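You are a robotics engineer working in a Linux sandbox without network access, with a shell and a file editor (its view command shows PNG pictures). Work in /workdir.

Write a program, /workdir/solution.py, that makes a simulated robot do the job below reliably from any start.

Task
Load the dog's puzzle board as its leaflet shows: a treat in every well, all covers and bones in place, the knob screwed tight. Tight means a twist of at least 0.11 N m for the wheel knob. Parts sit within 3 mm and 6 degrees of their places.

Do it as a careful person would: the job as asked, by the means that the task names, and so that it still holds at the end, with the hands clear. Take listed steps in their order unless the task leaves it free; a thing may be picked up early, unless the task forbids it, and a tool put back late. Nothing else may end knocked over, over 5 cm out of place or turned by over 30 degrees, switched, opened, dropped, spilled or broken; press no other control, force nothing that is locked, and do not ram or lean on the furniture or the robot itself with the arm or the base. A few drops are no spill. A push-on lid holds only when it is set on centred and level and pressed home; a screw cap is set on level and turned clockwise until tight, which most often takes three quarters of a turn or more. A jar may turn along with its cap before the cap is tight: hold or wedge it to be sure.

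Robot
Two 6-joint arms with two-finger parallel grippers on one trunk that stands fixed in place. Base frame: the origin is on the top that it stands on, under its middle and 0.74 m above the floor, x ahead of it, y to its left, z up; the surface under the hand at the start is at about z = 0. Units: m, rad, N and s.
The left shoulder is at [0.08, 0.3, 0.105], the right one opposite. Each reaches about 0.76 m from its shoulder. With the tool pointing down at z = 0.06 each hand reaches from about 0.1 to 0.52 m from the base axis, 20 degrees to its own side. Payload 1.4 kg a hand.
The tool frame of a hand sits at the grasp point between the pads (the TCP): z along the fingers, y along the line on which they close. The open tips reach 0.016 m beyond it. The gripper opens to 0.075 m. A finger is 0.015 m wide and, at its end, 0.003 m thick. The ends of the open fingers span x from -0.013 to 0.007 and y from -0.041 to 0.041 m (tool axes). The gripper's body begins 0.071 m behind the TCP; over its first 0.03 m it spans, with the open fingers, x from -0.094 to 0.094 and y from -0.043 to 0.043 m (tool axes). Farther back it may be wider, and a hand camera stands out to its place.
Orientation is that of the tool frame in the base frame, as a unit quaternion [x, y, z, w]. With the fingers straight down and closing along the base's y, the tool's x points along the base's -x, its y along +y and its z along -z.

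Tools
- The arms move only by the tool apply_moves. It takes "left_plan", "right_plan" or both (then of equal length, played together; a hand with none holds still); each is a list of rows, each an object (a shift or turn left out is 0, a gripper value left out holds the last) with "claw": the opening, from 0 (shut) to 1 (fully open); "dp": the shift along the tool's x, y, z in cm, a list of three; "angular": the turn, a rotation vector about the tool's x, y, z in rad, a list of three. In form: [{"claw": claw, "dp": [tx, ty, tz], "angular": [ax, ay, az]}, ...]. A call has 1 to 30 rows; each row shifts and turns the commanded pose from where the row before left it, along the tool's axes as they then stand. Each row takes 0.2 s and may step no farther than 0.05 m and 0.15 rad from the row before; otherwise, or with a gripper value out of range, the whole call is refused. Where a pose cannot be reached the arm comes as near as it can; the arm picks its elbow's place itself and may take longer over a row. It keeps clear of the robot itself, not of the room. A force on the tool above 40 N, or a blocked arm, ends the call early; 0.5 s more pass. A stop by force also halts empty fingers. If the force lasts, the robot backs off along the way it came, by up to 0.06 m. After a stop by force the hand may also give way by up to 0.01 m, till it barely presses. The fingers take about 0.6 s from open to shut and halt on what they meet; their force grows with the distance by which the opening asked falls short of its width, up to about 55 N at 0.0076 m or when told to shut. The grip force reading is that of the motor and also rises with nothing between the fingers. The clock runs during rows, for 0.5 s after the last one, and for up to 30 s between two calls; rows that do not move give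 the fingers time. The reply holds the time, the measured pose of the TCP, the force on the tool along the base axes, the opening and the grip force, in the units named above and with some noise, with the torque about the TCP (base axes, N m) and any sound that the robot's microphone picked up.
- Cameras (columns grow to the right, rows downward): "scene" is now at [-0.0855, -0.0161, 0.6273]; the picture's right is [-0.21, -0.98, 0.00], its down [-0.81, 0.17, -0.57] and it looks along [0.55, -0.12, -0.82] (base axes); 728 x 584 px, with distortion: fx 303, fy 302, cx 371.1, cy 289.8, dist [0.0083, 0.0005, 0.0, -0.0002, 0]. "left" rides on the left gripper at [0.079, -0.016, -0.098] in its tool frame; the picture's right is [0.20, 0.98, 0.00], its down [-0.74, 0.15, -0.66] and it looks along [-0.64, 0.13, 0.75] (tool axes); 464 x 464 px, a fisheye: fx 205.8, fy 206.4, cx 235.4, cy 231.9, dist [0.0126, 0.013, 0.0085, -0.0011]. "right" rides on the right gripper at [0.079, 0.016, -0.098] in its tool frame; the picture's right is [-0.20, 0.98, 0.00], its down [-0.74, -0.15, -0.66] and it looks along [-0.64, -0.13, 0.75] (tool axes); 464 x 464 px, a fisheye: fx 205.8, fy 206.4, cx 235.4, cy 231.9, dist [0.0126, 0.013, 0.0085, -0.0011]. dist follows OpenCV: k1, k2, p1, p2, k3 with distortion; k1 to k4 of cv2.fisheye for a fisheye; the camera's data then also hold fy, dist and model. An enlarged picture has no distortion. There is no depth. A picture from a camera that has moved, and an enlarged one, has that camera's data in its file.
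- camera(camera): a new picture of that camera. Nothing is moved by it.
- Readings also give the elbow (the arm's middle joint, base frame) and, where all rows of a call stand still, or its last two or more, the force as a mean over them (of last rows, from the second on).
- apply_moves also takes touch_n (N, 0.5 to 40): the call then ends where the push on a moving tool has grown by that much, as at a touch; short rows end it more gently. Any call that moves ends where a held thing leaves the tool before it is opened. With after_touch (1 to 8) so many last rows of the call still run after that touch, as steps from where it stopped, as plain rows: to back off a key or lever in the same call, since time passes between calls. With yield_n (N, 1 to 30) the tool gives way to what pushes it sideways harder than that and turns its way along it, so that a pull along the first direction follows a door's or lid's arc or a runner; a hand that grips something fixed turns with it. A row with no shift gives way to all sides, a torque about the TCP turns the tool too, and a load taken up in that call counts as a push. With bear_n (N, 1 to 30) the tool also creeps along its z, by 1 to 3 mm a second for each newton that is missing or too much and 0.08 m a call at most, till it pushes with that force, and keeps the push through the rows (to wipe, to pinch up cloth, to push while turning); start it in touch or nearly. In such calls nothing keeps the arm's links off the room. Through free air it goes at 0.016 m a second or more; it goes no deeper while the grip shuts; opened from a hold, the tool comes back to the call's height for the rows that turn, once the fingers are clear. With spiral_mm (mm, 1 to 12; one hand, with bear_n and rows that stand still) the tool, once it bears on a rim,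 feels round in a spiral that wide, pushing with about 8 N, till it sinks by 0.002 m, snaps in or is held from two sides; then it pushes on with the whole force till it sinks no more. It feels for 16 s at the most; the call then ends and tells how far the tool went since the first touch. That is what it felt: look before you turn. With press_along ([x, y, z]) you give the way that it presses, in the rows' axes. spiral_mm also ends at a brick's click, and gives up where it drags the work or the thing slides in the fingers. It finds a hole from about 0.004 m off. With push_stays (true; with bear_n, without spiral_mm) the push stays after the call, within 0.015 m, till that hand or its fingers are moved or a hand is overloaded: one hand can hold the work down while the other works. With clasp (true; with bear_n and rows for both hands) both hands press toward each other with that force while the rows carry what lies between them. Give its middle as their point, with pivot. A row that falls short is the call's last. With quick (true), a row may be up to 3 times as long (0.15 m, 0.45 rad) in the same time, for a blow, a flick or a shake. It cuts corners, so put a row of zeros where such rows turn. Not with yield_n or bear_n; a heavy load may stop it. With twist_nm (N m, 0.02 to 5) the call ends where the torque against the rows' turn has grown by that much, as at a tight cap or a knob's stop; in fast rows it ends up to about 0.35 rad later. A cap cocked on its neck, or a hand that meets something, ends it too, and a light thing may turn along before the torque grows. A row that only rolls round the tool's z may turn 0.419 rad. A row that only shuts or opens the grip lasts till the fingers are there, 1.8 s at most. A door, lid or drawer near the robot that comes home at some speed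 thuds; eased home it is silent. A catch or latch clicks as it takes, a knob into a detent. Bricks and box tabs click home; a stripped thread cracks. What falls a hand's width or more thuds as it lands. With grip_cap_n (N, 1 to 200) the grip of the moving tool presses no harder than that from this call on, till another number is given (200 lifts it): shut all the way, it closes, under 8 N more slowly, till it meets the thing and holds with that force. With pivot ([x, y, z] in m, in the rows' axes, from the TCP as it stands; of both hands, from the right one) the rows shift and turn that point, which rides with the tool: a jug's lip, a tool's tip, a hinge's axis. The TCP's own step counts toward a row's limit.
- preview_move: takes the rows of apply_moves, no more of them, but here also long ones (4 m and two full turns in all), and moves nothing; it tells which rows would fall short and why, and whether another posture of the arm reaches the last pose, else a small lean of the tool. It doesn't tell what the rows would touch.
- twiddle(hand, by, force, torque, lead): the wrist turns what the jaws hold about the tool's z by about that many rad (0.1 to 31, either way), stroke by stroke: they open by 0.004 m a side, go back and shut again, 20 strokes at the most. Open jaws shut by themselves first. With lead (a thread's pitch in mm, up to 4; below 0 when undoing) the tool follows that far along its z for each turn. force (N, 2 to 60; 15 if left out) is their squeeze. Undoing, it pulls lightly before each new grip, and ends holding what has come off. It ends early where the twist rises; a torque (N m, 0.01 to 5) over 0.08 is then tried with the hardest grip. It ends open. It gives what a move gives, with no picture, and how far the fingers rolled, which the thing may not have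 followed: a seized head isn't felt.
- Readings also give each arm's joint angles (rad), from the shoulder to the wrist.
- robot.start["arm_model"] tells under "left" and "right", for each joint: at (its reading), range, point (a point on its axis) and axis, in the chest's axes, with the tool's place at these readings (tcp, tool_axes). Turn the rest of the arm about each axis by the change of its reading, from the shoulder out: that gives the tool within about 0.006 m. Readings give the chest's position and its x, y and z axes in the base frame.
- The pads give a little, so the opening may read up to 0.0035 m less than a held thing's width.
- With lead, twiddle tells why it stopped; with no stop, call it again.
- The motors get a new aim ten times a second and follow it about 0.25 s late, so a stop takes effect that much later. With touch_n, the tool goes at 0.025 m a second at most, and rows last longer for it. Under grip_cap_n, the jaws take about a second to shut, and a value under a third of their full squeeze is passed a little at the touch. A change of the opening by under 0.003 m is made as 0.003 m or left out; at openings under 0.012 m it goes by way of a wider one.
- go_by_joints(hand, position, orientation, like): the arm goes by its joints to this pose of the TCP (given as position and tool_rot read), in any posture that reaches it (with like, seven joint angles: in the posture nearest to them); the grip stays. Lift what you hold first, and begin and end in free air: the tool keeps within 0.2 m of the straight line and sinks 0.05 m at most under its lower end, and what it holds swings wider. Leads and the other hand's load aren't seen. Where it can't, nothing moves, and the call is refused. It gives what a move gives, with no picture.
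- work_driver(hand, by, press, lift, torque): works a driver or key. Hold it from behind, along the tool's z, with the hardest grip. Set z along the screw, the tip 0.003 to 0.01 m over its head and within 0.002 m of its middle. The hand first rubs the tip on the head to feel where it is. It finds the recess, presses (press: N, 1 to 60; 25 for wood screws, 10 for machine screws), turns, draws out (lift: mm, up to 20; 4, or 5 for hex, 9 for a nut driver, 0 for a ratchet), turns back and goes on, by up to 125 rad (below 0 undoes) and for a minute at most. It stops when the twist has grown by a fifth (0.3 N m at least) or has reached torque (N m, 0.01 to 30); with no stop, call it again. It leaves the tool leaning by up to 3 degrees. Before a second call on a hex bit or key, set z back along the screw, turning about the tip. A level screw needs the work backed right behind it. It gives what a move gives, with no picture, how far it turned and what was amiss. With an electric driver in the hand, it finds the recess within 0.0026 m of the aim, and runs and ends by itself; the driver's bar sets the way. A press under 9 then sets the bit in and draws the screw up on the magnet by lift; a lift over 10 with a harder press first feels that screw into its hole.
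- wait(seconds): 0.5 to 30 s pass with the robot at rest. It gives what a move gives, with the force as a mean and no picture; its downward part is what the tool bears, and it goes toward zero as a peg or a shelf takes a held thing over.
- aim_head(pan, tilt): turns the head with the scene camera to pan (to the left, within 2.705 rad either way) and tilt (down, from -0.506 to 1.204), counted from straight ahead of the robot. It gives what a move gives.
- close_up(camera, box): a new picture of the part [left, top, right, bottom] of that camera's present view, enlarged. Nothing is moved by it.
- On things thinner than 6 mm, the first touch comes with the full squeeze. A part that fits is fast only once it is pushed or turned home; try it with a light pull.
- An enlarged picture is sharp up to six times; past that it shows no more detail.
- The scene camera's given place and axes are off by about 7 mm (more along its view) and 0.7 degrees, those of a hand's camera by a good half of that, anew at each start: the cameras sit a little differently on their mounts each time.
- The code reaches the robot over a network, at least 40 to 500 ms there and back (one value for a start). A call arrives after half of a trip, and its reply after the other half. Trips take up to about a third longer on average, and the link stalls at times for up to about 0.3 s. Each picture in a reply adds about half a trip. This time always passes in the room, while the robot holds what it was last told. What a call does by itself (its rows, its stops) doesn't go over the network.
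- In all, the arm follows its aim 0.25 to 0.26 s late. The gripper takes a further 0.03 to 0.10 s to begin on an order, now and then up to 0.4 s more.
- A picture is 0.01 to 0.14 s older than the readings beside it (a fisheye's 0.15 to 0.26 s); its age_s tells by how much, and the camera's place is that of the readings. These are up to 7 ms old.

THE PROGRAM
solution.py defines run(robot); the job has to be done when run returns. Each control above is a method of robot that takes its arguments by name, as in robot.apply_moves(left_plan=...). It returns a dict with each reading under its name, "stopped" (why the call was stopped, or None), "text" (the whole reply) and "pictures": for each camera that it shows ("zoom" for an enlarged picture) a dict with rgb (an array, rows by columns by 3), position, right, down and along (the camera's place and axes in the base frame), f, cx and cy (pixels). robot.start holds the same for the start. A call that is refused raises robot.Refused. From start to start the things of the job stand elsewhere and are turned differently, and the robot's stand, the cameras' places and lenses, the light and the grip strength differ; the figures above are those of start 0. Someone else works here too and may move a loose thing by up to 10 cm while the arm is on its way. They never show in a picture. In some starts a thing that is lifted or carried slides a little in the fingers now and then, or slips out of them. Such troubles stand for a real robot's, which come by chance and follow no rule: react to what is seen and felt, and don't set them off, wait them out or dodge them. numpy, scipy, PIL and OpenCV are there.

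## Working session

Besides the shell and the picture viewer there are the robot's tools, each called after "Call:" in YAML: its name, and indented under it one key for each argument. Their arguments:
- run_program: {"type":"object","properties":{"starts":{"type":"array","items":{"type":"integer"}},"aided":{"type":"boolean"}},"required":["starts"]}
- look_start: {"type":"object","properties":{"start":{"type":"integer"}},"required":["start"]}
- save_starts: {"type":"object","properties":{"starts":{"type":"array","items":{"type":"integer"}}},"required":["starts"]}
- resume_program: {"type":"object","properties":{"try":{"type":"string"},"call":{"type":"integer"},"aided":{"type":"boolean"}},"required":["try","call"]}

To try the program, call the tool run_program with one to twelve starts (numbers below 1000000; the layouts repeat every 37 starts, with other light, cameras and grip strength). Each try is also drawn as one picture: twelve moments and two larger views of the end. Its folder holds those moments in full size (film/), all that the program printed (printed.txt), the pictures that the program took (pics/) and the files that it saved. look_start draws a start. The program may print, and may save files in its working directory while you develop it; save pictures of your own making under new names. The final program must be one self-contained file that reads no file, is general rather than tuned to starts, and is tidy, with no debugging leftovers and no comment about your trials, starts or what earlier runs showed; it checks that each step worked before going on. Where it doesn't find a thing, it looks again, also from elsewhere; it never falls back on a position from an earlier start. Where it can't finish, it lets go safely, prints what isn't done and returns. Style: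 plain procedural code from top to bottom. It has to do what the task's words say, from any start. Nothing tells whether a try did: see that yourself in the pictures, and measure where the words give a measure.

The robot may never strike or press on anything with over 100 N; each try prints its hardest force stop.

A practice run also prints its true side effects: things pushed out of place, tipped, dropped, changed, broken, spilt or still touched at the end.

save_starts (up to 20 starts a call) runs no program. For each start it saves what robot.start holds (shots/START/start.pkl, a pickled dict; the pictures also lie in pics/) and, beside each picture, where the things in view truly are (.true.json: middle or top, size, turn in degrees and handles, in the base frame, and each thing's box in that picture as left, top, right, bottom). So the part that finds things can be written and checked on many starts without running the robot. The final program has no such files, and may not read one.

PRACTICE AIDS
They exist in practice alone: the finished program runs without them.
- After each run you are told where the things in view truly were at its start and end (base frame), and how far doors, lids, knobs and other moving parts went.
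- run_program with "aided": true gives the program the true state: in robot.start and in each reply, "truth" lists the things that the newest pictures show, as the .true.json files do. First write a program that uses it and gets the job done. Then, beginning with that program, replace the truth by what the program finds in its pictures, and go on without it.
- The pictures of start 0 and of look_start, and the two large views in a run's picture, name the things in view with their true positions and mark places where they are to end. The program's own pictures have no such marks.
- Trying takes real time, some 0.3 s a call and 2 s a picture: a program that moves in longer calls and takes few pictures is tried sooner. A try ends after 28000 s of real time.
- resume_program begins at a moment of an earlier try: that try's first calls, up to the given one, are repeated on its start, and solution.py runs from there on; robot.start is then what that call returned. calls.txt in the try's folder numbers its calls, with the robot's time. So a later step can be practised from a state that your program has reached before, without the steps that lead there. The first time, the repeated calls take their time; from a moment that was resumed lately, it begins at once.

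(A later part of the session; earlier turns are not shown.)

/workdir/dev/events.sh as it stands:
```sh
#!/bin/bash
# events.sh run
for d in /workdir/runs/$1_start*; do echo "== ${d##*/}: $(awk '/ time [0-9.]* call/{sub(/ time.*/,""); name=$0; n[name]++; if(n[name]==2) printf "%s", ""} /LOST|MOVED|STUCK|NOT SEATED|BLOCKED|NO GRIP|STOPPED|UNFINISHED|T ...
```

Call:
run_program:
  starts: [43,74,75,77,79,82,83,84,87,89,91,92]
  aided: true

```text
start 43: the program ran to its end; ended at 1019 s after 679 calls; force stops 0; side effects: none; picture: runs/032_start43/film.png
truly, at the start (base frame, m): puzzle board middle [0.288, -0.076, 0.033], turned 21.0 degrees; dog treat middle [0.464, 0.227, 0.01], turned -93.0 degrees; dog treat middle [0.513, 0.252, 0.01], turned -70.0 degrees; dog treat middle [0.516, 0.307, 0.01], turned -47.0 degrees; dog treat middle [0.47, 0.337, 0.01], turned -24.0 degrees; dog treat middle [0.421, 0.312, 0.01], turned -1.0 degrees; dog treat middle [0.418, 0.257, 0.01], turned 22.0 degrees; dog treat middle [0.467, 0.282, 0.01], turned 45.0 degrees; puzzle wheel middle [0.448, -0.413, 0.011], turned 15.0 degrees; hiding cup middle [0.164, 0.208, 0.021], turned -73.0 degrees; hiding cup middle [0.511, -0.092, 0.021], turned 83.0 degrees; puzzle slider middle [0.309, -0.349, 0.014], turned -149.0 degrees; locking bone middle [0.327, -0.518, 0.011], turned 89.0 degrees; puzzle slider middle [0.201, -0.395, 0.014], turned 152.0 degrees; locking bone middle [0.278, -0.267, 0.011], turned -3.0 degrees; wheel knob middle [0.497, -0.258, 0.011], turned -169.0 degrees
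truly, at the end (base frame, m): puzzle board middle [0.287, -0.076, 0.033], turned 21.0 degrees; dog treat middle [0.311, -0.111, 0.018], turned 35.0 degrees; dog treat middle [0.341, -0.028, 0.018], turned -121.0 degrees; puzzle wheel middle [0.202, -0.108, 0.044], turned 21.0 degrees; hiding cup middle [0.281, -0.034, 0.047], turned -34.0 degrees; hiding cup middle [0.309, -0.111, 0.047], turned 93.0 degrees; puzzle slider middle [0.342, -0.026, 0.04], turned 20.0 degrees; locking bone middle [0.415, -0.055, 0.037], turned -160.0 degrees; puzzle slider middle [0.395, -0.006, 0.04], turned 21.0 degrees; locking bone middle [0.36, -0.077, 0.037], turned 21.0 degrees; wheel knob middle [0.201, -0.108, 0.066], turned 174.0 degrees

start 74: the program ran to its end; ended at 1285 s after 755 calls; force stops 0; side effects: none; picture: runs/032_start74/film.png
truly, at the start (base frame, m): puzzle board middle [0.36, -0.04, 0.033], turned -90.0 degrees; dog treat middle [0.381, 0.206, 0.01], turned -89.0 degrees; dog treat middle [0.428, 0.235, 0.01], turned -66.0 degrees; dog treat middle [0.427, 0.29, 0.01], turned -43.0 degrees; dog treat middle [0.379, 0.316, 0.01], turned -20.0 degrees; dog treat middle [0.332, 0.288, 0.01], turned 3.0 degrees; dog treat middle [0.333, 0.233, 0.01], turned 26.0 degrees; dog treat middle [0.38, 0.261, 0.01], turned 49.0 degrees; puzzle wheel middle [0.487, -0.388, 0.011], turned -97.0 degrees; hiding cup middle [0.445, -0.269, 0.021], turned 136.0 degrees; hiding cup middle [0.508, 0.014, 0.021], turned -22.0 degrees; puzzle slider middle [0.34, -0.298, 0.014], turned 112.0 degrees; locking bone middle [0.224, -0.284, 0.011], turned -40.0 degrees; puzzle slider middle [0.516, -0.09, 0.014], turned -35.0 degrees; locking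 bone middle [0.332, -0.423, 0.011], turned 83.0 degrees; wheel knob middle [0.127, -0.138, 0.011], turned -36.0 degrees
truly, at the end (base frame, m): puzzle board middle [0.36, -0.04, 0.033], turned -90.0 degrees; dog treat middle [0.386, -0.165, 0.018], turned -123.0 degrees; dog treat middle [0.386, -0.107, 0.018], turned -30.0 degrees; puzzle wheel middle [0.359, 0.053, 0.044], turned -89.0 degrees; hiding cup middle [0.402, -0.048, 0.047], turned 158.0 degrees; hiding cup middle [0.318, -0.049, 0.047], turned -50.0 degrees; puzzle slider middle [0.387, -0.107, 0.04], turned 90.0 degrees; locking bone middle [0.334, -0.165, 0.037], turned -90.0 degrees; puzzle slider middle [0.387, -0.165, 0.04], turned -90.0 degrees; locking bone middle [0.332, -0.107, 0.037], turned 90.0 degrees; wheel knob middle [0.36, 0.052, 0.066], turned -119.0 degrees

start 75: the program ran to its end; ended at 1137 s after 676 calls; force stops 0; side effects: none; picture: runs/032_start75/film.png
truly, at the start (base frame, m): puzzle board middle [0.322, -0.038, 0.033], turned -90.0 degrees; dog treat middle [0.307, 0.195, 0.01], turned -92.0 degrees; dog treat middle [0.355, 0.221, 0.01], turned -69.0 degrees; dog treat middle [0.357, 0.276, 0.01], turned -46.0 degrees; dog treat middle [0.31, 0.305, 0.01], turned -23.0 degrees; dog treat middle [0.262, 0.279, 0.01], turned 0.0 degrees; dog treat middle [0.26, 0.224, 0.01], turned 23.0 degrees; dog treat middle [0.308, 0.25, 0.01], turned 46.0 degrees; puzzle wheel middle [0.475, -0.416, 0.011], turned 99.0 degrees; hiding cup middle [0.458, 0.187, 0.021], turned 163.0 degrees; hiding cup middle [0.187, 0.082, 0.021], turned -124.0 degrees; puzzle slider middle [0.153, -0.044, 0.014], turned -144.0 degrees; locking bone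 middle [0.14, -0.181, 0.011], turned 108.0 degrees; puzzle slider middle [0.469, -0.014, 0.014], turned 45.0 degrees; locking bone middle [0.233, -0.28, 0.011], turned 129.0 degrees; wheel knob middle [0.478, -0.228, 0.011], turned -73.0 degrees
truly, at the end (base frame, m): puzzle board middle [0.322, -0.038, 0.033], turned -90.0 degrees; dog treat middle [0.349, -0.166, 0.018], turned 45.0 degrees; dog treat middle [0.348, -0.105, 0.018], turned -44.0 degrees; puzzle wheel middle [0.321, 0.054, 0.044], turned -87.0 degrees; hiding cup middle [0.279, -0.046, 0.047], turned 164.0 degrees; hiding cup middle [0.363, -0.046, 0.047], turned -124.0 degrees; puzzle slider middle [0.349, -0.106, 0.04], turned 90.0 degrees; locking bone middle [0.297, -0.164, 0.037], turned 90.0 degrees; puzzle slider middle [0.349, -0.163, 0.04], turned -89.0 degrees; locking bone middle [0.295, -0.108, 0.037], turned -90.0 degrees; wheel knob middle [0.321, 0.054, 0.066], turned -92.0 degrees

start 77: the program ran to its end; ended at 1235 s after 689 calls; force stops 0; side effects: none; picture: runs/032_start77/film.png
truly, at the start (base frame, m): puzzle board middle [0.275, -0.045, 0.033], turned 0.0 degrees; dog treat middle [0.352, 0.241, 0.01], turned -105.0 degrees; dog treat middle [0.405, 0.255, 0.01], turned -82.0 degrees; dog treat middle [0.419, 0.309, 0.01], turned -59.0 degrees; dog treat middle [0.379, 0.347, 0.01], turned -36.0 degrees; dog treat middle [0.326, 0.333, 0.01], turned -13.0 degrees; dog treat middle [0.312, 0.28, 0.01], turned 10.0 degrees; dog treat middle [0.366, 0.294, 0.01], turned 33.0 degrees; puzzle wheel middle [0.489, -0.422, 0.011], turned 82.0 degrees; hiding cup middle [0.531, 0.295, 0.021], turned 108.0 degrees; hiding cup middle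 [0.286, 0.128, 0.021], turned 179.0 degrees; puzzle slider middle [0.251, -0.481, 0.014], turned -146.0 degrees; locking bone middle [0.291, -0.399, 0.011], turned -180.0 degrees; puzzle slider middle [0.285, -0.28, 0.014], turned -94.0 degrees; locking bone middle [0.195, -0.375, 0.011], turned 171.0 degrees; wheel knob middle [0.267, -0.197, 0.011], turned 4.0 degrees
truly, at the end (base frame, m): puzzle board middle [0.275, -0.045, 0.033], turned 0.0 degrees; dog treat middle [0.342, -0.02, 0.018], turned -35.0 degrees; puzzle wheel middle [0.183, -0.045, 0.044], turned -3.0 degrees; hiding cup middle [0.283, -0.087, 0.047], turned 49.0 degrees; hiding cup middle [0.284, -0.004, 0.047], turned -178.0 degrees; puzzle slider middle [0.402, -0.018, 0.04], turned 180.0 degrees; locking bone middle [0.343, -0.073, 0.037], turned 180.0 degrees; puzzle slider middle [0.343, -0.019, 0.04], turned 0.0 degrees; locking bone middle [0.4, -0.072, 0.037], turned 0.0 degrees; wheel knob middle [0.183, -0.045, 0.066], turned 24.0 degrees

start 79: the program ran to its end; ended at 1162 s after 731 calls; force stops 0; side effects: none; picture: runs/032_start79/film.png
truly, at the start (base frame, m): puzzle board middle [0.338, -0.055, 0.033], turned -94.0 degrees; dog treat middle [0.298, 0.214, 0.01], turned -75.0 degrees; dog treat middle [0.337, 0.252, 0.01], turned -52.0 degrees; dog treat middle [0.322, 0.306, 0.01], turned -29.0 degrees; dog treat middle [0.269, 0.32, 0.01], turned -6.0 degrees; dog treat middle [0.23, 0.281, 0.01], turned 17.0 degrees; dog treat middle [0.244, 0.228, 0.01], turned 40.0 degrees; dog treat middle [0.283, 0.267, 0.01], turned 63.0 degrees; puzzle wheel middle [0.601, -0.372, 0.011], turned 58.0 degrees; hiding cup middle [0.483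, 0.203, 0.021], turned 57.0 degrees; hiding cup middle [0.491, -0.12, 0.021], turned -17.0 degrees; puzzle slider middle [0.144, -0.146, 0.014], turned -2.0 degrees; locking bone middle [0.375, -0.386, 0.011], turned -83.0 degrees; puzzle slider middle [0.427, -0.3, 0.014], turned -156.0 degrees; locking bone middle [0.232, -0.385, 0.011], turned -7.0 degrees; wheel knob middle [0.48, -0.388, 0.011], turned 81.0 degrees
truly, at the end (base frame, m): puzzle board middle [0.337, -0.056, 0.033], turned -93.0 degrees; dog treat middle [0.356, -0.181, 0.018], turned -113.0 degrees; dog treat middle [0.359, -0.123, 0.018], turned -131.0 degrees; puzzle wheel middle [0.344, 0.036, 0.044], turned -91.0 degrees; hiding cup middle [0.295, -0.061, 0.047], turned 32.0 degrees; hiding cup middle [0.379, -0.066, 0.047], turned -21.0 degrees; puzzle slider middle [0.36, -0.125, 0.04], turned -94.0 degrees; locking bone middle [0.306, -0.122, 0.037], turned 86.0 degrees; puzzle slider middle [0.357, -0.184, 0.04], turned -93.0 degrees; locking bone middle [0.304, -0.18, 0.037], turned 87.0 degrees; wheel knob middle [0.343, 0.036, 0.066], turned 165.0 degrees

start 82: the program ran to its end; ended at 1199 s after 706 calls; force stops 0; side effects: none; picture: runs/032_start82/film.png
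truly, at the start (base frame, m): puzzle board middle [0.31, -0.033, 0.033], turned -86.0 degrees; dog treat middle [0.332, 0.214, 0.01], turned -89.0 degrees; dog treat middle [0.379, 0.242, 0.01], turned -66.0 degrees; dog treat middle [0.378, 0.297, 0.01], turned -43.0 degrees; dog treat middle [0.33, 0.324, 0.01], turned -20.0 degrees; dog treat middle [0.283, 0.296, 0.01], turned 3.0 degrees; dog treat middle [0.284, 0.241, 0.01], turned 26.0 degrees; dog treat middle [0.331, 0.269, 0.01], turned 49.0 degrees; puzzle wheel middle [0.486, -0.29, 0.011], turned -177.0 degrees; hiding cup middle [0.467, 0.05, 0.021], turned 118.0 degrees; hiding cup middle [0.449, -0.044, 0.021], turned 85.0 degrees; puzzle slider middle [0.361, -0.373, 0.014], turned -85.0 degrees; locking bone middle [0.349, -0.302, 0.011], turned -140.0 degrees; puzzle slider middle [0.291, -0.488, 0.014], turned -124.0 degrees; locking bone middle [0.244, -0.362, 0.011], turned 56.0 degrees; wheel knob middle [0.528, -0.044, 0.011], turned 83.0 degrees
truly, at the end (base frame, m): puzzle board middle [0.31, -0.033, 0.033], turned -86.0 degrees; dog treat middle [0.342, -0.097, 0.018], turned -127.0 degrees; dog treat middle [0.347, -0.159, 0.018], turned 79.0 degrees; dog treat middle [0.267, -0.045, 0.018], turned 0.0 degrees; puzzle wheel middle [0.304, 0.059, 0.044], turned -86.0 degrees; hiding cup middle [0.354, -0.038, 0.047], turned 104.0 degrees; hiding cup middle [0.269, -0.044, 0.047], turned 82.0 degrees; puzzle slider middle [0.343, -0.098, 0.04], turned -86.0 degrees; locking bone middle [0.289, -0.102, 0.037], turned -86.0 degrees; puzzle slider middle [0.347, -0.157, 0.04], turned -86.0 degrees; locking bone middle [0.292, -0.16, 0.037], turned 94.0 degrees; wheel knob middle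 [0.304, 0.059, 0.066], turned 87.0 degrees

start 83: the program ran to its end; ended at 1426 s after 742 calls; force stops 0; side effects: none; picture: runs/032_start83/film.png
truly, at the start (base frame, m): puzzle board middle [0.314, -0.098, 0.033], turned -91.0 degrees; dog treat middle [0.366, 0.154, 0.01], turned -94.0 degrees; dog treat middle [0.415, 0.178, 0.01], turned -71.0 degrees; dog treat middle [0.42, 0.233, 0.01], turned -48.0 degrees; dog treat middle [0.374, 0.264, 0.01], turned -25.0 degrees; dog treat middle [0.325, 0.24, 0.01], turned -2.0 degrees; dog treat middle [0.32, 0.186, 0.01], turned 21.0 degrees; dog treat middle [0.37, 0.209, 0.01], turned 44.0 degrees; puzzle wheel middle [0.463, -0.403, 0.011], turned -69.0 degrees; hiding cup middle [0.544, 0.228, 0.021], turned -87.0 degrees; hiding cup middle [0.088, -0.002, 0.021], turned 108.0 degrees; puzzle slider middle [0.148, -0.087, 0.014], turned -70.0 degrees; locking bone middle [0.296, -0.56, 0.011], turned 78.0 degrees; puzzle slider middle [0.239, -0.385, 0.014], turned -170.0 degrees; locking bone middle [0.234, -0.469, 0.011], turned 49.0 degrees; wheel knob middle [0.448, -0.039, 0.011], turned -40.0 degrees
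truly, at the end (base frame, m): puzzle board middle [0.314, -0.098, 0.033], turned -91.0 degrees; dog treat middle [0.339, -0.224, 0.018], turned -138.0 degrees; dog treat middle [0.338, -0.165, 0.018], turned -166.0 degrees; dog treat middle [0.27, -0.108, 0.018], turned 19.0 degrees; puzzle wheel middle [0.315, -0.007, 0.044], turned -89.0 degrees; hiding cup middle [0.356, -0.106, 0.047], turned -131.0 degrees; hiding cup middle [0.271, -0.106, 0.047], turned 108.0 degrees; puzzle slider middle [0.34, -0.167, 0.04], turned -91.0 degrees; locking bone middle [0.286, -0.225, 0.037], turned -91.0 degrees; puzzle slider middle [0.339, -0.225, 0.04], turned -90.0 degrees; locking bone middle [0.286, -0.166, 0.037], turned 89.0 degrees; wheel knob middle [0.315, -0.006, 0.066], turned -2.0 degrees

start 84: the program ran to its end; ended at 1197 s after 751 calls; force stops 0; side effects: none; picture: runs/032_start84/film.png
truly, at the start (base frame, m): puzzle board middle [0.36, 0.01, 0.033], turned -90.0 degrees; dog treat middle [0.311, 0.275, 0.01], turned -77.0 degrees; dog treat middle [0.351, 0.312, 0.01], turned -54.0 degrees; dog treat middle [0.339, 0.366, 0.01], turned -31.0 degrees; dog treat middle [0.286, 0.382, 0.01], turned -8.0 degrees; dog treat middle [0.246, 0.344, 0.01], turned 15.0 degrees; dog treat middle [0.259, 0.291, 0.01], turned 38.0 degrees; dog treat middle [0.299, 0.328, 0.01], turned 61.0 degrees; puzzle wheel middle [0.578, -0.328, 0.011], turned -94.0 degrees; hiding cup middle [0.523, -0.088, 0.021], turned 85.0 degrees; hiding cup middle [0.516, 0.339, 0.021], turned 169.0 degrees; puzzle slider middle [0.314, -0.334, 0.014], turned -62.0 degrees; locking bone middle [0.44, -0.224, 0.011], turned -176.0 degrees; puzzle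 slider middle [0.179, -0.146, 0.014], turned 60.0 degrees; locking bone middle [0.412, -0.429, 0.011], turned -35.0 degrees; wheel knob middle [0.234, -0.302, 0.011], turned 86.0 degrees
truly, at the end (base frame, m): puzzle board middle [0.301, -0.01, 0.033], turned -91.0 degrees; dog treat middle [0.326, -0.134, 0.018], turned -111.0 degrees; dog treat middle [0.327, -0.077, 0.018], turned -88.0 degrees; dog treat middle [0.257, -0.018, 0.018], turned 61.0 degrees; puzzle wheel middle [0.302, 0.082, 0.044], turned -90.0 degrees; hiding cup middle [0.259, -0.017, 0.047], turned 95.0 degrees; hiding cup middle [0.344, -0.018, 0.047], turned 119.0 degrees; puzzle slider middle [0.327, -0.136, 0.04], turned -91.0 degrees; locking bone middle [0.273, -0.078, 0.037], turned -91.0 degrees; puzzle slider middle [0.328, -0.078, 0.04], turned -91.0 degrees; locking bone middle [0.273, -0.135, 0.037], turned 89.0 degrees; wheel knob middle [0.302, 0.082, 0.066], turned 86.0 degrees

start 87: the program ran to its end; ended at 1111 s after 682 calls; force stops 0; side effects: none; picture: runs/032_start87/film.png
truly, at the start (base frame, m): puzzle board middle [0.195, -0.016, 0.033], turned 104.0 degrees; dog treat middle [0.462, 0.333, 0.01], turned -64.0 degrees; dog treat middle [0.493, 0.379, 0.01], turned -41.0 degrees; dog treat middle [0.469, 0.428, 0.01], turned -18.0 degrees; dog treat middle [0.415, 0.432, 0.01], turned 5.0 degrees; dog treat middle [0.384, 0.387, 0.01], turned 28.0 degrees; dog treat middle [0.408, 0.337, 0.01], turned 51.0 degrees; dog treat middle [0.439, 0.383, 0.01], turned 74.0 degrees; puzzle wheel middle [0.511, -0.317, 0.011], turned -66.0 degrees; hiding cup middle [0.464, 0.172, 0.021], turned -74.0 degrees; hiding cup middle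 [0.245, 0.231, 0.021], turned 11.0 degrees; puzzle slider middle [0.424, 0.076, 0.014], turned 102.0 degrees; locking bone middle [0.241, -0.245, 0.011], turned -72.0 degrees; puzzle slider middle [0.401, -0.122, 0.014], turned -125.0 degrees; locking bone middle [0.513, 0.082, 0.011], turned 124.0 degrees; wheel knob middle [0.368, 0.006, 0.011], turned 49.0 degrees
truly, at the end (base frame, m): puzzle board middle [0.195, -0.016, 0.033], turned 104.0 degrees; puzzle wheel middle [0.216, -0.105, 0.044], turned 103.0 degrees; hiding cup middle [0.234, 0.001, 0.047], turned -72.0 degrees; hiding cup middle [0.152, -0.018, 0.047], turned 14.0 degrees; puzzle slider middle [0.153, 0.044, 0.04], turned 104.0 degrees; locking bone middle [0.204, 0.058, 0.037], turned -77.0 degrees; puzzle slider middle [0.14, 0.102, 0.04], turned 104.0 degrees; locking bone middle [0.193, 0.112, 0.037], turned 104.0 degrees; wheel knob middle [0.216, -0.105, 0.066], turned 53.0 degrees

start 89: the program ran to its end; ended at 1137 s after 699 calls; force stops 0; side effects: none; picture: runs/032_start89/film.png
truly, at the start (base frame, m): puzzle board middle [0.36, 0.16, 0.033], turned -90.0 degrees; dog treat middle [0.359, 0.432, 0.01], turned -119.0 degrees; dog treat middle [0.414, 0.432, 0.01], turned -96.0 degrees; dog treat middle [0.441, 0.48, 0.01], turned -73.0 degrees; dog treat middle [0.413, 0.528, 0.01], turned -50.0 degrees; dog treat middle [0.358, 0.527, 0.01], turned -27.0 degrees; dog treat middle [0.331, 0.479, 0.01], turned -4.0 degrees; dog treat middle [0.386, 0.48, 0.01], turned 19.0 degrees; puzzle wheel middle [0.146, -0.127, 0.011], turned 83.0 degrees; hiding cup middle [0.496, 0.259, 0.021], turned 110.0 degrees; hiding cup middle [0.54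, 0.113, 0.021], turned 4.0 degrees; puzzle slider middle [0.102, 0.131, 0.014], turned 21.0 degrees; locking bone middle [0.507, -0.008, 0.011], turned 157.0 degrees; puzzle slider middle [0.433, -0.153, 0.014], turned 150.0 degrees; locking bone middle [0.167, 0.076, 0.011], turned 0.0 degrees; wheel knob middle [0.506, -0.178, 0.011], turned 165.0 degrees
truly, at the end (base frame, m): puzzle board middle [0.36, 0.16, 0.033], turned -90.0 degrees; puzzle wheel middle [0.36, 0.252, 0.044], turned -91.0 degrees; hiding cup middle [0.401, 0.153, 0.047], turned 99.0 degrees; hiding cup middle [0.319, 0.151, 0.047], turned 2.0 degrees; puzzle slider middle [0.387, 0.091, 0.04], turned 90.0 degrees; locking bone middle [0.334, 0.033, 0.037], turned 90.0 degrees; puzzle slider middle [0.387, 0.034, 0.04], turned -90.0 degrees; locking bone middle [0.333, 0.092, 0.037], turned -89.0 degrees; wheel knob middle [0.36, 0.252, 0.066], turned 162.0 degrees

start 91: the program ran to its end; ended at 1150 s after 707 calls; force stops 0; side effects: none; picture: runs/032_start91/film.png
truly, at the start (base frame, m): puzzle board middle [0.339, -0.055, 0.033], turned 89.0 degrees; dog treat middle [0.448, 0.213, 0.01], turned -72.0 degrees; dog treat middle [0.485, 0.254, 0.01], turned -49.0 degrees; dog treat middle [0.468, 0.307, 0.01], turned -26.0 degrees; dog treat middle [0.414, 0.318, 0.01], turned -3.0 degrees; dog treat middle [0.377, 0.277, 0.01], turned 20.0 degrees; dog treat middle [0.394, 0.224, 0.01], turned 43.0 degrees; dog treat middle [0.431, 0.266, 0.01], turned 66.0 degrees; puzzle wheel middle [0.454, -0.314, 0.011], turned -86.0 degrees; hiding cup middle [0.198, 0.121, 0.021], turned -90.0 degrees; hiding cup middle [0.499, -0.178, 0.021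], turned 9.0 degrees; puzzle slider middle [0.4, -0.481, 0.014], turned 135.0 degrees; locking bone middle [0.158, -0.195, 0.011], turned 64.0 degrees; puzzle slider middle [0.22, -0.31, 0.014], turned 62.0 degrees; locking bone middle [0.253, -0.419, 0.011], turned -153.0 degrees; wheel knob middle [0.328, -0.403, 0.011], turned -5.0 degrees
truly, at the end (base frame, m): puzzle board middle [0.338, -0.055, 0.033], turned 89.0 degrees; puzzle wheel middle [0.337, -0.147, 0.044], turned 89.0 degrees; hiding cup middle [0.297, -0.047, 0.047], turned -60.0 degrees; hiding cup middle [0.382, -0.047, 0.047], turned 19.0 degrees; puzzle slider middle [0.313, 0.015, 0.04], turned 89.0 degrees; locking bone middle [0.367, 0.072, 0.037], turned 90.0 degrees; puzzle slider middle [0.314, 0.073, 0.04], turned -91.0 degrees; locking bone middle [0.366, 0.013, 0.037], turned -92.0 degrees; wheel knob middle [0.337, -0.147, 0.066], turned -26.0 degrees

start 92: the program ran to its end; ended at 1064 s after 682 calls; force stops 0; side effects: none; picture: runs/032_start92/film.png
truly, at the start (base frame, m): puzzle board middle [0.31, 0.01, 0.033], turned -90.0 degrees; dog treat middle [0.346, 0.273, 0.01], turned -88.0 degrees; dog treat middle [0.393, 0.302, 0.01], turned -65.0 degrees; dog treat middle [0.392, 0.357, 0.01], turned -42.0 degrees; dog treat middle [0.343, 0.383, 0.01], turned -19.0 degrees; dog treat middle [0.297, 0.354, 0.01], turned 4.0 degrees; dog treat middle [0.298, 0.299, 0.01], turned 27.0 degrees; dog treat middle [0.345, 0.328, 0.01], turned 50.0 degrees; puzzle wheel middle [0.352, -0.288, 0.011], turned 0.0 degrees; hiding cup middle [0.089, 0.058, 0.021], turned -16.0 degrees; hiding cup middle [0.116, -0.016, 0.021], turned 85.0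 degrees; puzzle slider middle [0.468, 0.058, 0.014], turned -130.0 degrees; locking bone middle [0.446, -0.174, 0.011], turned -91.0 degrees; locking bone middle [0.22, -0.252, 0.011], turned -178.0 degrees; wheel knob middle [0.113, -0.103, 0.011], turned 77.0 degrees; treat tray middle [0.345, 0.328, 0.005], turned -88.0 degrees
truly, at the end (base frame, m): puzzle board middle [0.31, 0.01, 0.033], turned -90.0 degrees; dog treat middle [0.337, -0.114, 0.018], turned -131.0 degrees; puzzle wheel middle [0.31, 0.102, 0.044], turned -88.0 degrees; hiding cup middle [0.268, 0.001, 0.047], turned 15.0 degrees; hiding cup middle [0.352, 0.001, 0.047], turned 96.0 degrees; puzzle slider middle [0.336, -0.058, 0.04], turned -89.0 degrees; locking bone middle [0.283, -0.057, 0.037], turned -90.0 degrees; puzzle slider middle [0.337, -0.115, 0.04], turned -90.0 degrees; locking bone middle [0.283, -0.115, 0.037], turned -90.0 degrees; wheel knob middle [0.309, 0.102, 0.066], turned 78.0 degrees
```

```bash
cd /workdir && ls runs/032_start75 | head -20 && cat runs/032_start*/printed.txt | head; dev/events.sh 032 130; python dev/sink_stats.py slider "032*" | head -60
```

```text
calls.txt
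film
film.png
kept.pkl
log.txt
pics
printed.txt
solution.py
states
== 032_start43: 
   knob: STOPPED apply_moves 700.9 stopped in row 27 (right hand): the torque grew by the amount asked; the commanded pose is now the meas
   rounds:
== 032_start74: 
   knob: STOPPED apply_moves 842.7 stopped in row 18 (left hand): the torque grew by the amount asked; the commanded pose is now the measu
   knob: STOPPED apply_moves 860.8 stopped in row 2 (left hand): the torque grew by the amount asked; the commanded pose is now the measur
   slider 2: STUCK slider 2
      2    slider 2: NOT SEATED slider 2
   rounds: slider 2 x2 treat 7 x2
== 032_start75: 
   knob: STOPPED apply_moves 793.1 stopped in row 4 (right hand): the torque grew by the amount asked; the commanded pose is now the measu
   rounds: treat 7 x2
== 032_start77: 
   knob: STOPPED apply_moves 789.6 stopped in row 8 (right hand): the torque grew by the amount asked; the commanded pose is now the measu
   rounds: bone 2 x2
== 032_start79: 
   knob: STOPPED apply_moves 834.2 stopped in row 11 (right hand): the torque grew by the amount asked; the commanded pose is now the meas
   rounds: wheel x2 treat 7 x2
== 032_start82: 
   treat 7: MOVED treat [-66.96 -34.68 1.68]
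   knob: STOPPED apply_moves 886.2 stopped in row 18 (right hand): the torque grew by the amount asked; the commanded pose is now the meas
   rounds: treat 7 x3
== 032_start83: 
   knob: STOPPED apply_moves 971.8 stopped in row 16 (right hand): the torque grew by the amount asked; the commanded pose is now the meas
   slider 2: STUCK slider 2
   rounds: treat 7 x2
== 032_start84: 
   knob: STOPPED apply_moves 877.4 stopped in row 12 (right hand): the torque grew by the amount asked; the commanded pose is now the meas
   rounds:
== 032_start87: 
   knob: STOPPED apply_moves 738.2 stopped in row 10 (right hand): the torque grew by the amount asked; the commanded pose is now the meas
   rounds:
== 032_start89: 
   knob: STOPPED apply_moves 794.4 stopped in row 5 (left hand): the torque grew by the amount asked; the commanded pose is now the measur
   rounds: knob x2
== 032_start91: 
   knob: STOPPED apply_moves 813.3 stopped in row 12 (right hand): the torque grew by the amount asked; the commanded pose is now the meas
   rounds: treat 2 x2
== 032_start92: 
   knob: STOPPED apply_moves 709.1 stopped in row 19 (left hand): the torque grew by the amount asked; the commanded pose is now the measu
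   rounds: slider 2 x2
wheel 12 presses [0 7 4 1] stuck 0
knob 12 presses [ 0 12] stuck 0
cup 24 presses [ 0 24] stuck 0
slider 27 presses [ 0 21  2  0  4] stuck 2
bone 24 presses [ 0 24] stuck 0
032_start43 [ 0.3 -0.5  0.7 -0.1 -0.1  0.2] 
        [-1.4 -1.   8.  -0.4  0.9 -0. ]
        [-0.3  1.6  1.5  0.1 -0.1 -0.1]
032_start74 [-0.1 -0.3 -0.8 -0.5  0.3 -0.1] STUCK
        [ 0.7 -2.5  5.6 -1.   0.2 -0.6]
        [ 0.   1.7  5.  -0.8 -0.1  0.7]
        [-0.8 -2.6  4.1 -1.2 -0.4  0.6]
        [-0.6  1.9  4.  -0.7 -0.4  0.7]
032_start74 [-0.1 -0.2 -0.1 -0.3  0.1  0.2] 
        [ 0.3 -1.3  3.8 -0.9 -0.4  0.1]
        [-0.6  0.3  3.6 -1.2 -0.1  0.4]
        [ 1.4 -0.3  3.1 -1.2 -0.6  0.4]
        [ 0.4 -0.2  3.  -1.2 -0.6  0.3]
032_start83 [ 0.5  0.  -0.7  0.1 -0.3  0.3] STUCK
        [-0.8 -1.3  5.5 -0.6 -0.1  0.2]
        [ 2.1  0.8  4.9 -0.5 -1.   0.2]
        [-0.7 -2.4  4.  -0.7 -1.   0.3]
        [ 0.9  1.5  4.  -0.1 -1.   0.2]
032_start87 [ 0.1 -0.1  0.7 -0.1  0.1  0.1] 
        [-0.9 -0.6  7.4  0.2  1.  -0.1]
        [-0.8 -0.8  1.8  0.1  0.9  0. ]
032_start87 [ 0.5  0.3 -1.6 -0.3 -0.1 -0. ] 
        [ 1.8  0.5  8.2  0.1  0.1 -0.3]
        [-3.   1.5  9.1  1.   1.4 -0.1]
        [-1.1 -1.9  7.2  0.5  1.4 -0.3]
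        [-2.1 -0.8  1.4  0.1  1.4  0.1]
drift mean [ 0.  -0.2  2.5 -0.1  0.1 -0. ] std [0.8 0.9 2.6 0.4 0.5 0.2]
```

```bash
cd /workdir && cat dev/show2.py; awk '/^slider 2 time/{f=1} /^bone 1/{f=0} f' runs/032_start74/log.txt | grep -v "travel\|settle\| board \|^      miss" | cut -c1-170 | sed -n 1,90p
```

```text
# show2.py run:tags:kind:first:count ...
import sys; sys.path.insert(0,'/workdir/dev')
from lib import *
ims=[]
for a in sys.argv[1:]:
    run,tags,kind,first,count=a.split(':')
    for d in [d for d in kept(run,*tags.split(',')) if d['n']>=int(first) and (kind=='any' or d.get('kind')==kind)][:int(count)]:
        p=pic_of(d)
        if 'kind' in d: ims.append(draw(p,d['kind'],d['T'],3,f"{run[4:]} {d['tag']} {d['n']} {d['fit']:.2f}"))
        else: ims.append(drawb(p,d.get('board'),f"{run[4:]} {d['tag']} {d['n']}"))
ims=[cv2.resize(im,(464,464*im.shape[0]//im.shape[1])) for im in ims]
cols=4 if len(ims)>6 else 3
H=max(im.shape[0] for im in ims); out=np.zeros((H*((len(ims)+cols-1)//cols),464*cols,3),np.uint8)
for k,im in enumerate(ims): out[H*(k//cols):H*(k//cols)+im.shape[0],464*(k%cols):464*(k%cols+1)]=im
cv2.imwrite('/workdir/pics/show.png',out[...,::-1]); print(len(ims))
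slider 2 time 1029.9 call 574
  plan slider right 2.93 tilt 23.0 turn -110.0 from [513.73 -75.81   2.74] via False
    spot slider right [515.73 -76.81] 0.0 fit 0.94 vs [-0.2, 13.2, 1.6, 1.9]
    near look 0.84 [-0.65 -0.34  0.24] vs [-0.8, 12.9, 1.8, 2.0]
    gripped 16.0 16.5
      held 0.98 [ 0.01  0.38 -0.62 -0.07 -0.1  -0.04]
     miss [ 0.79 -3.52 17.82 -0.49  0.01 -0.29]
      held search
      held 0.96 [-0.08  0.05  0.37  0.04 -0.28  0.23]
     miss [-0.12 -0.3  -0.76 -0.48  0.28 -0.09]
      pressed [ 2.57  0.64 10.72] [0.2, 0.8, 6.9]
      held 0.75 [ 0.01  0.59 -0.65 -0.83  0.68  2.31]
     miss [ 0.73 -2.51  5.56 -1.01  0.25 -0.63]
      pressed [-1.71 -1.12 12.59] [-4.0, -1.7, 6.6]
      held search
      held 0.61 [-0.13  0.41 -0.49 -0.24 -0.09  3.28]
        [ held 242 ]
     miss [ 0.    1.68  5.03 -0.77 -0.09  0.73]
      pressed [ 1.97 -0.74 12.76] [-2.0, -1.5, 6.8]
      held search
      held 0.68 [ 0.26  0.96 -1.52 -0.71  0.69  3.29]
     miss [-0.82 -2.58  4.1  -1.18 -0.42  0.64]
      pressed [-2.37 -0.6  12.68] [-3.9, -0.4, 7.5]
      held search
      held 0.64 [-1.09  1.96 -0.13 -0.15 -0.64 -0.29]
        [ held 246 ]
     miss [-0.63  1.95  4.04 -0.69 -0.44  0.74]
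   STUCK slider 2
      held search
      held 0.64 [ 0.82  0.47 -2.12 -0.17  6.68  1.85]
        [ held 248 ]
     miss [ 0.57  6.33  3.79  5.72 -3.19 -1.01]
      held search
      held 0.64 [-2.32 -0.    4.56 -0.14 -1.03 -0.22]
        [ held 250 ]
     miss [-0.89 -4.81 -2.47 -1.15  0.14  0.38]
      held search
      held 0.7 [ 0.15 -0.03 -0.23 -0.2  -0.35 -0.04]
     miss [-0.1  -0.25 -0.09 -0.33  0.05  0.2 ]
      pressed [1.3  0.06 9.25] [-0.1, 0.2, 5.9]
      held search
      held 0.72 [ 1.18  0.06 -3.05 -1.41  0.23  0.07]
     miss [ 0.31 -1.32  3.78 -0.92 -0.36  0.14]
      pressed [-1.05 -0.6  11.04] [-4.5, -2.7, 5.6]
      held search
      held 0.61 [-0.2   0.88 -0.9  -0.52 -1.06 -0.5 ]
        [ held 256 ]
     miss [-0.58  0.32  3.59 -1.22 -0.06  0.38]
      pressed [-0.04  0.61 11.85] [-3.1, -2.4, 7.1]
      held search
      held 0.63 [ 0.54  1.17 -2.74 -0.33 -1.56 -1.1 ]
        [ held 258 ]
     miss [ 1.37 -0.31  3.14 -1.23 -0.57  0.39]
      pressed [-0.57 -0.1  11.46] [-2.1, -2.1, 7.4]
      held search
      held 0.58 [-0.73  0.53 -0.5  -0.23 -1.85 -0.94]
        [ held 260 ]
     miss [ 0.44 -0.18  2.97 -1.19 -0.62  0.3 ]
      pressed [-3.27 -1.27  1.38] [-2.3, -0.9, 1.0]
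      pressed [-9.64 -2.45  1.29] [-4.0, -1.4, 2.4]
      pressed [-9.54 -2.55  1.39] [-2.9, 0.6, 3.4]
     slid 8.28 of 53.32
      pressed [5.9  0.6  1.28] [1.8, 0.5, 1.0]
      pressed [6.52 0.74 1.08] [1.9, -0.4, 0.0]
      pressed [5.01 0.71 1.19] [1.6, 0.3, 0.9]
     slid 7.32 of -7.55
     check right slider 2 0.89 [ -2.77 -56.12   4.91   0.71   9.24   5.33] vs [0.3, 12.1, 5.5, 1.0]
   NOT SEATED slider 2
slider 2 time 1154.8 call 656
  plan slider right 0.0 tilt 0.0 turn 90.0 from [ 332.33 -153.91   30.91] via False
     check right slider 2 0.88 [ -2.37 -55.41   4.95   0.63   9.61   5.84] vs [1.9, 11.8, 5.8, 1.3]
   NOT SEATED slider 2
    near look 0.86 [-0.09  0.22  0.35] vs [1.8, 12.0, 5.3, 1.1]
    gripped 16.0 16.4
      held 1.0 [-0.58  0.32  0.26 -0.3   0.09 -0.22]
     miss [-0.28  2.37 16.35  0.36  0.51 -0.23]
      held 0.95 [ 0.34  0.   -0.13 -0.1  -0.   -0.04]
     miss [-0.03 -0.25  0.65  0.11  0.08  0.02]
      pressed [0.62 0.53 6.07] [3.1, 1.4, 5.1]
      held search
      held 0.82 [-0.84 -0.59  1.36  0.12 -0.89  0.09]
     miss [-0.51  0.66  0.33  0.02  0.23  0.08]
      pressed [-2.04 -0.25  0.81] [-2.2, -0.8, 0.0]
      pressed [-3.34 -0.26  0.86] [0.0, 0.4, 0.8]
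      pressed [-1.84 -0.31  0.85] [-1.0, -0.8, -0.7]
      pressed [-0.74 -0.49  0.58] [-0.2, 0.3, 0.2]
      pressed [-1.03 -0.59  0.59] [-2.3, -0.4, -0.3]
      pressed [-1.84 -0.39  0.53] [-2.7, -0.9, 0.4]
     slid 54.09 of 52.62
     covers 0.66 [-0.    1.52  0.04  0.04  0.    4.1 ]
```

```bash
cd /workdir/dev && python show2.py 032_start74:held,check:slider:236:12
```

```text
12
```

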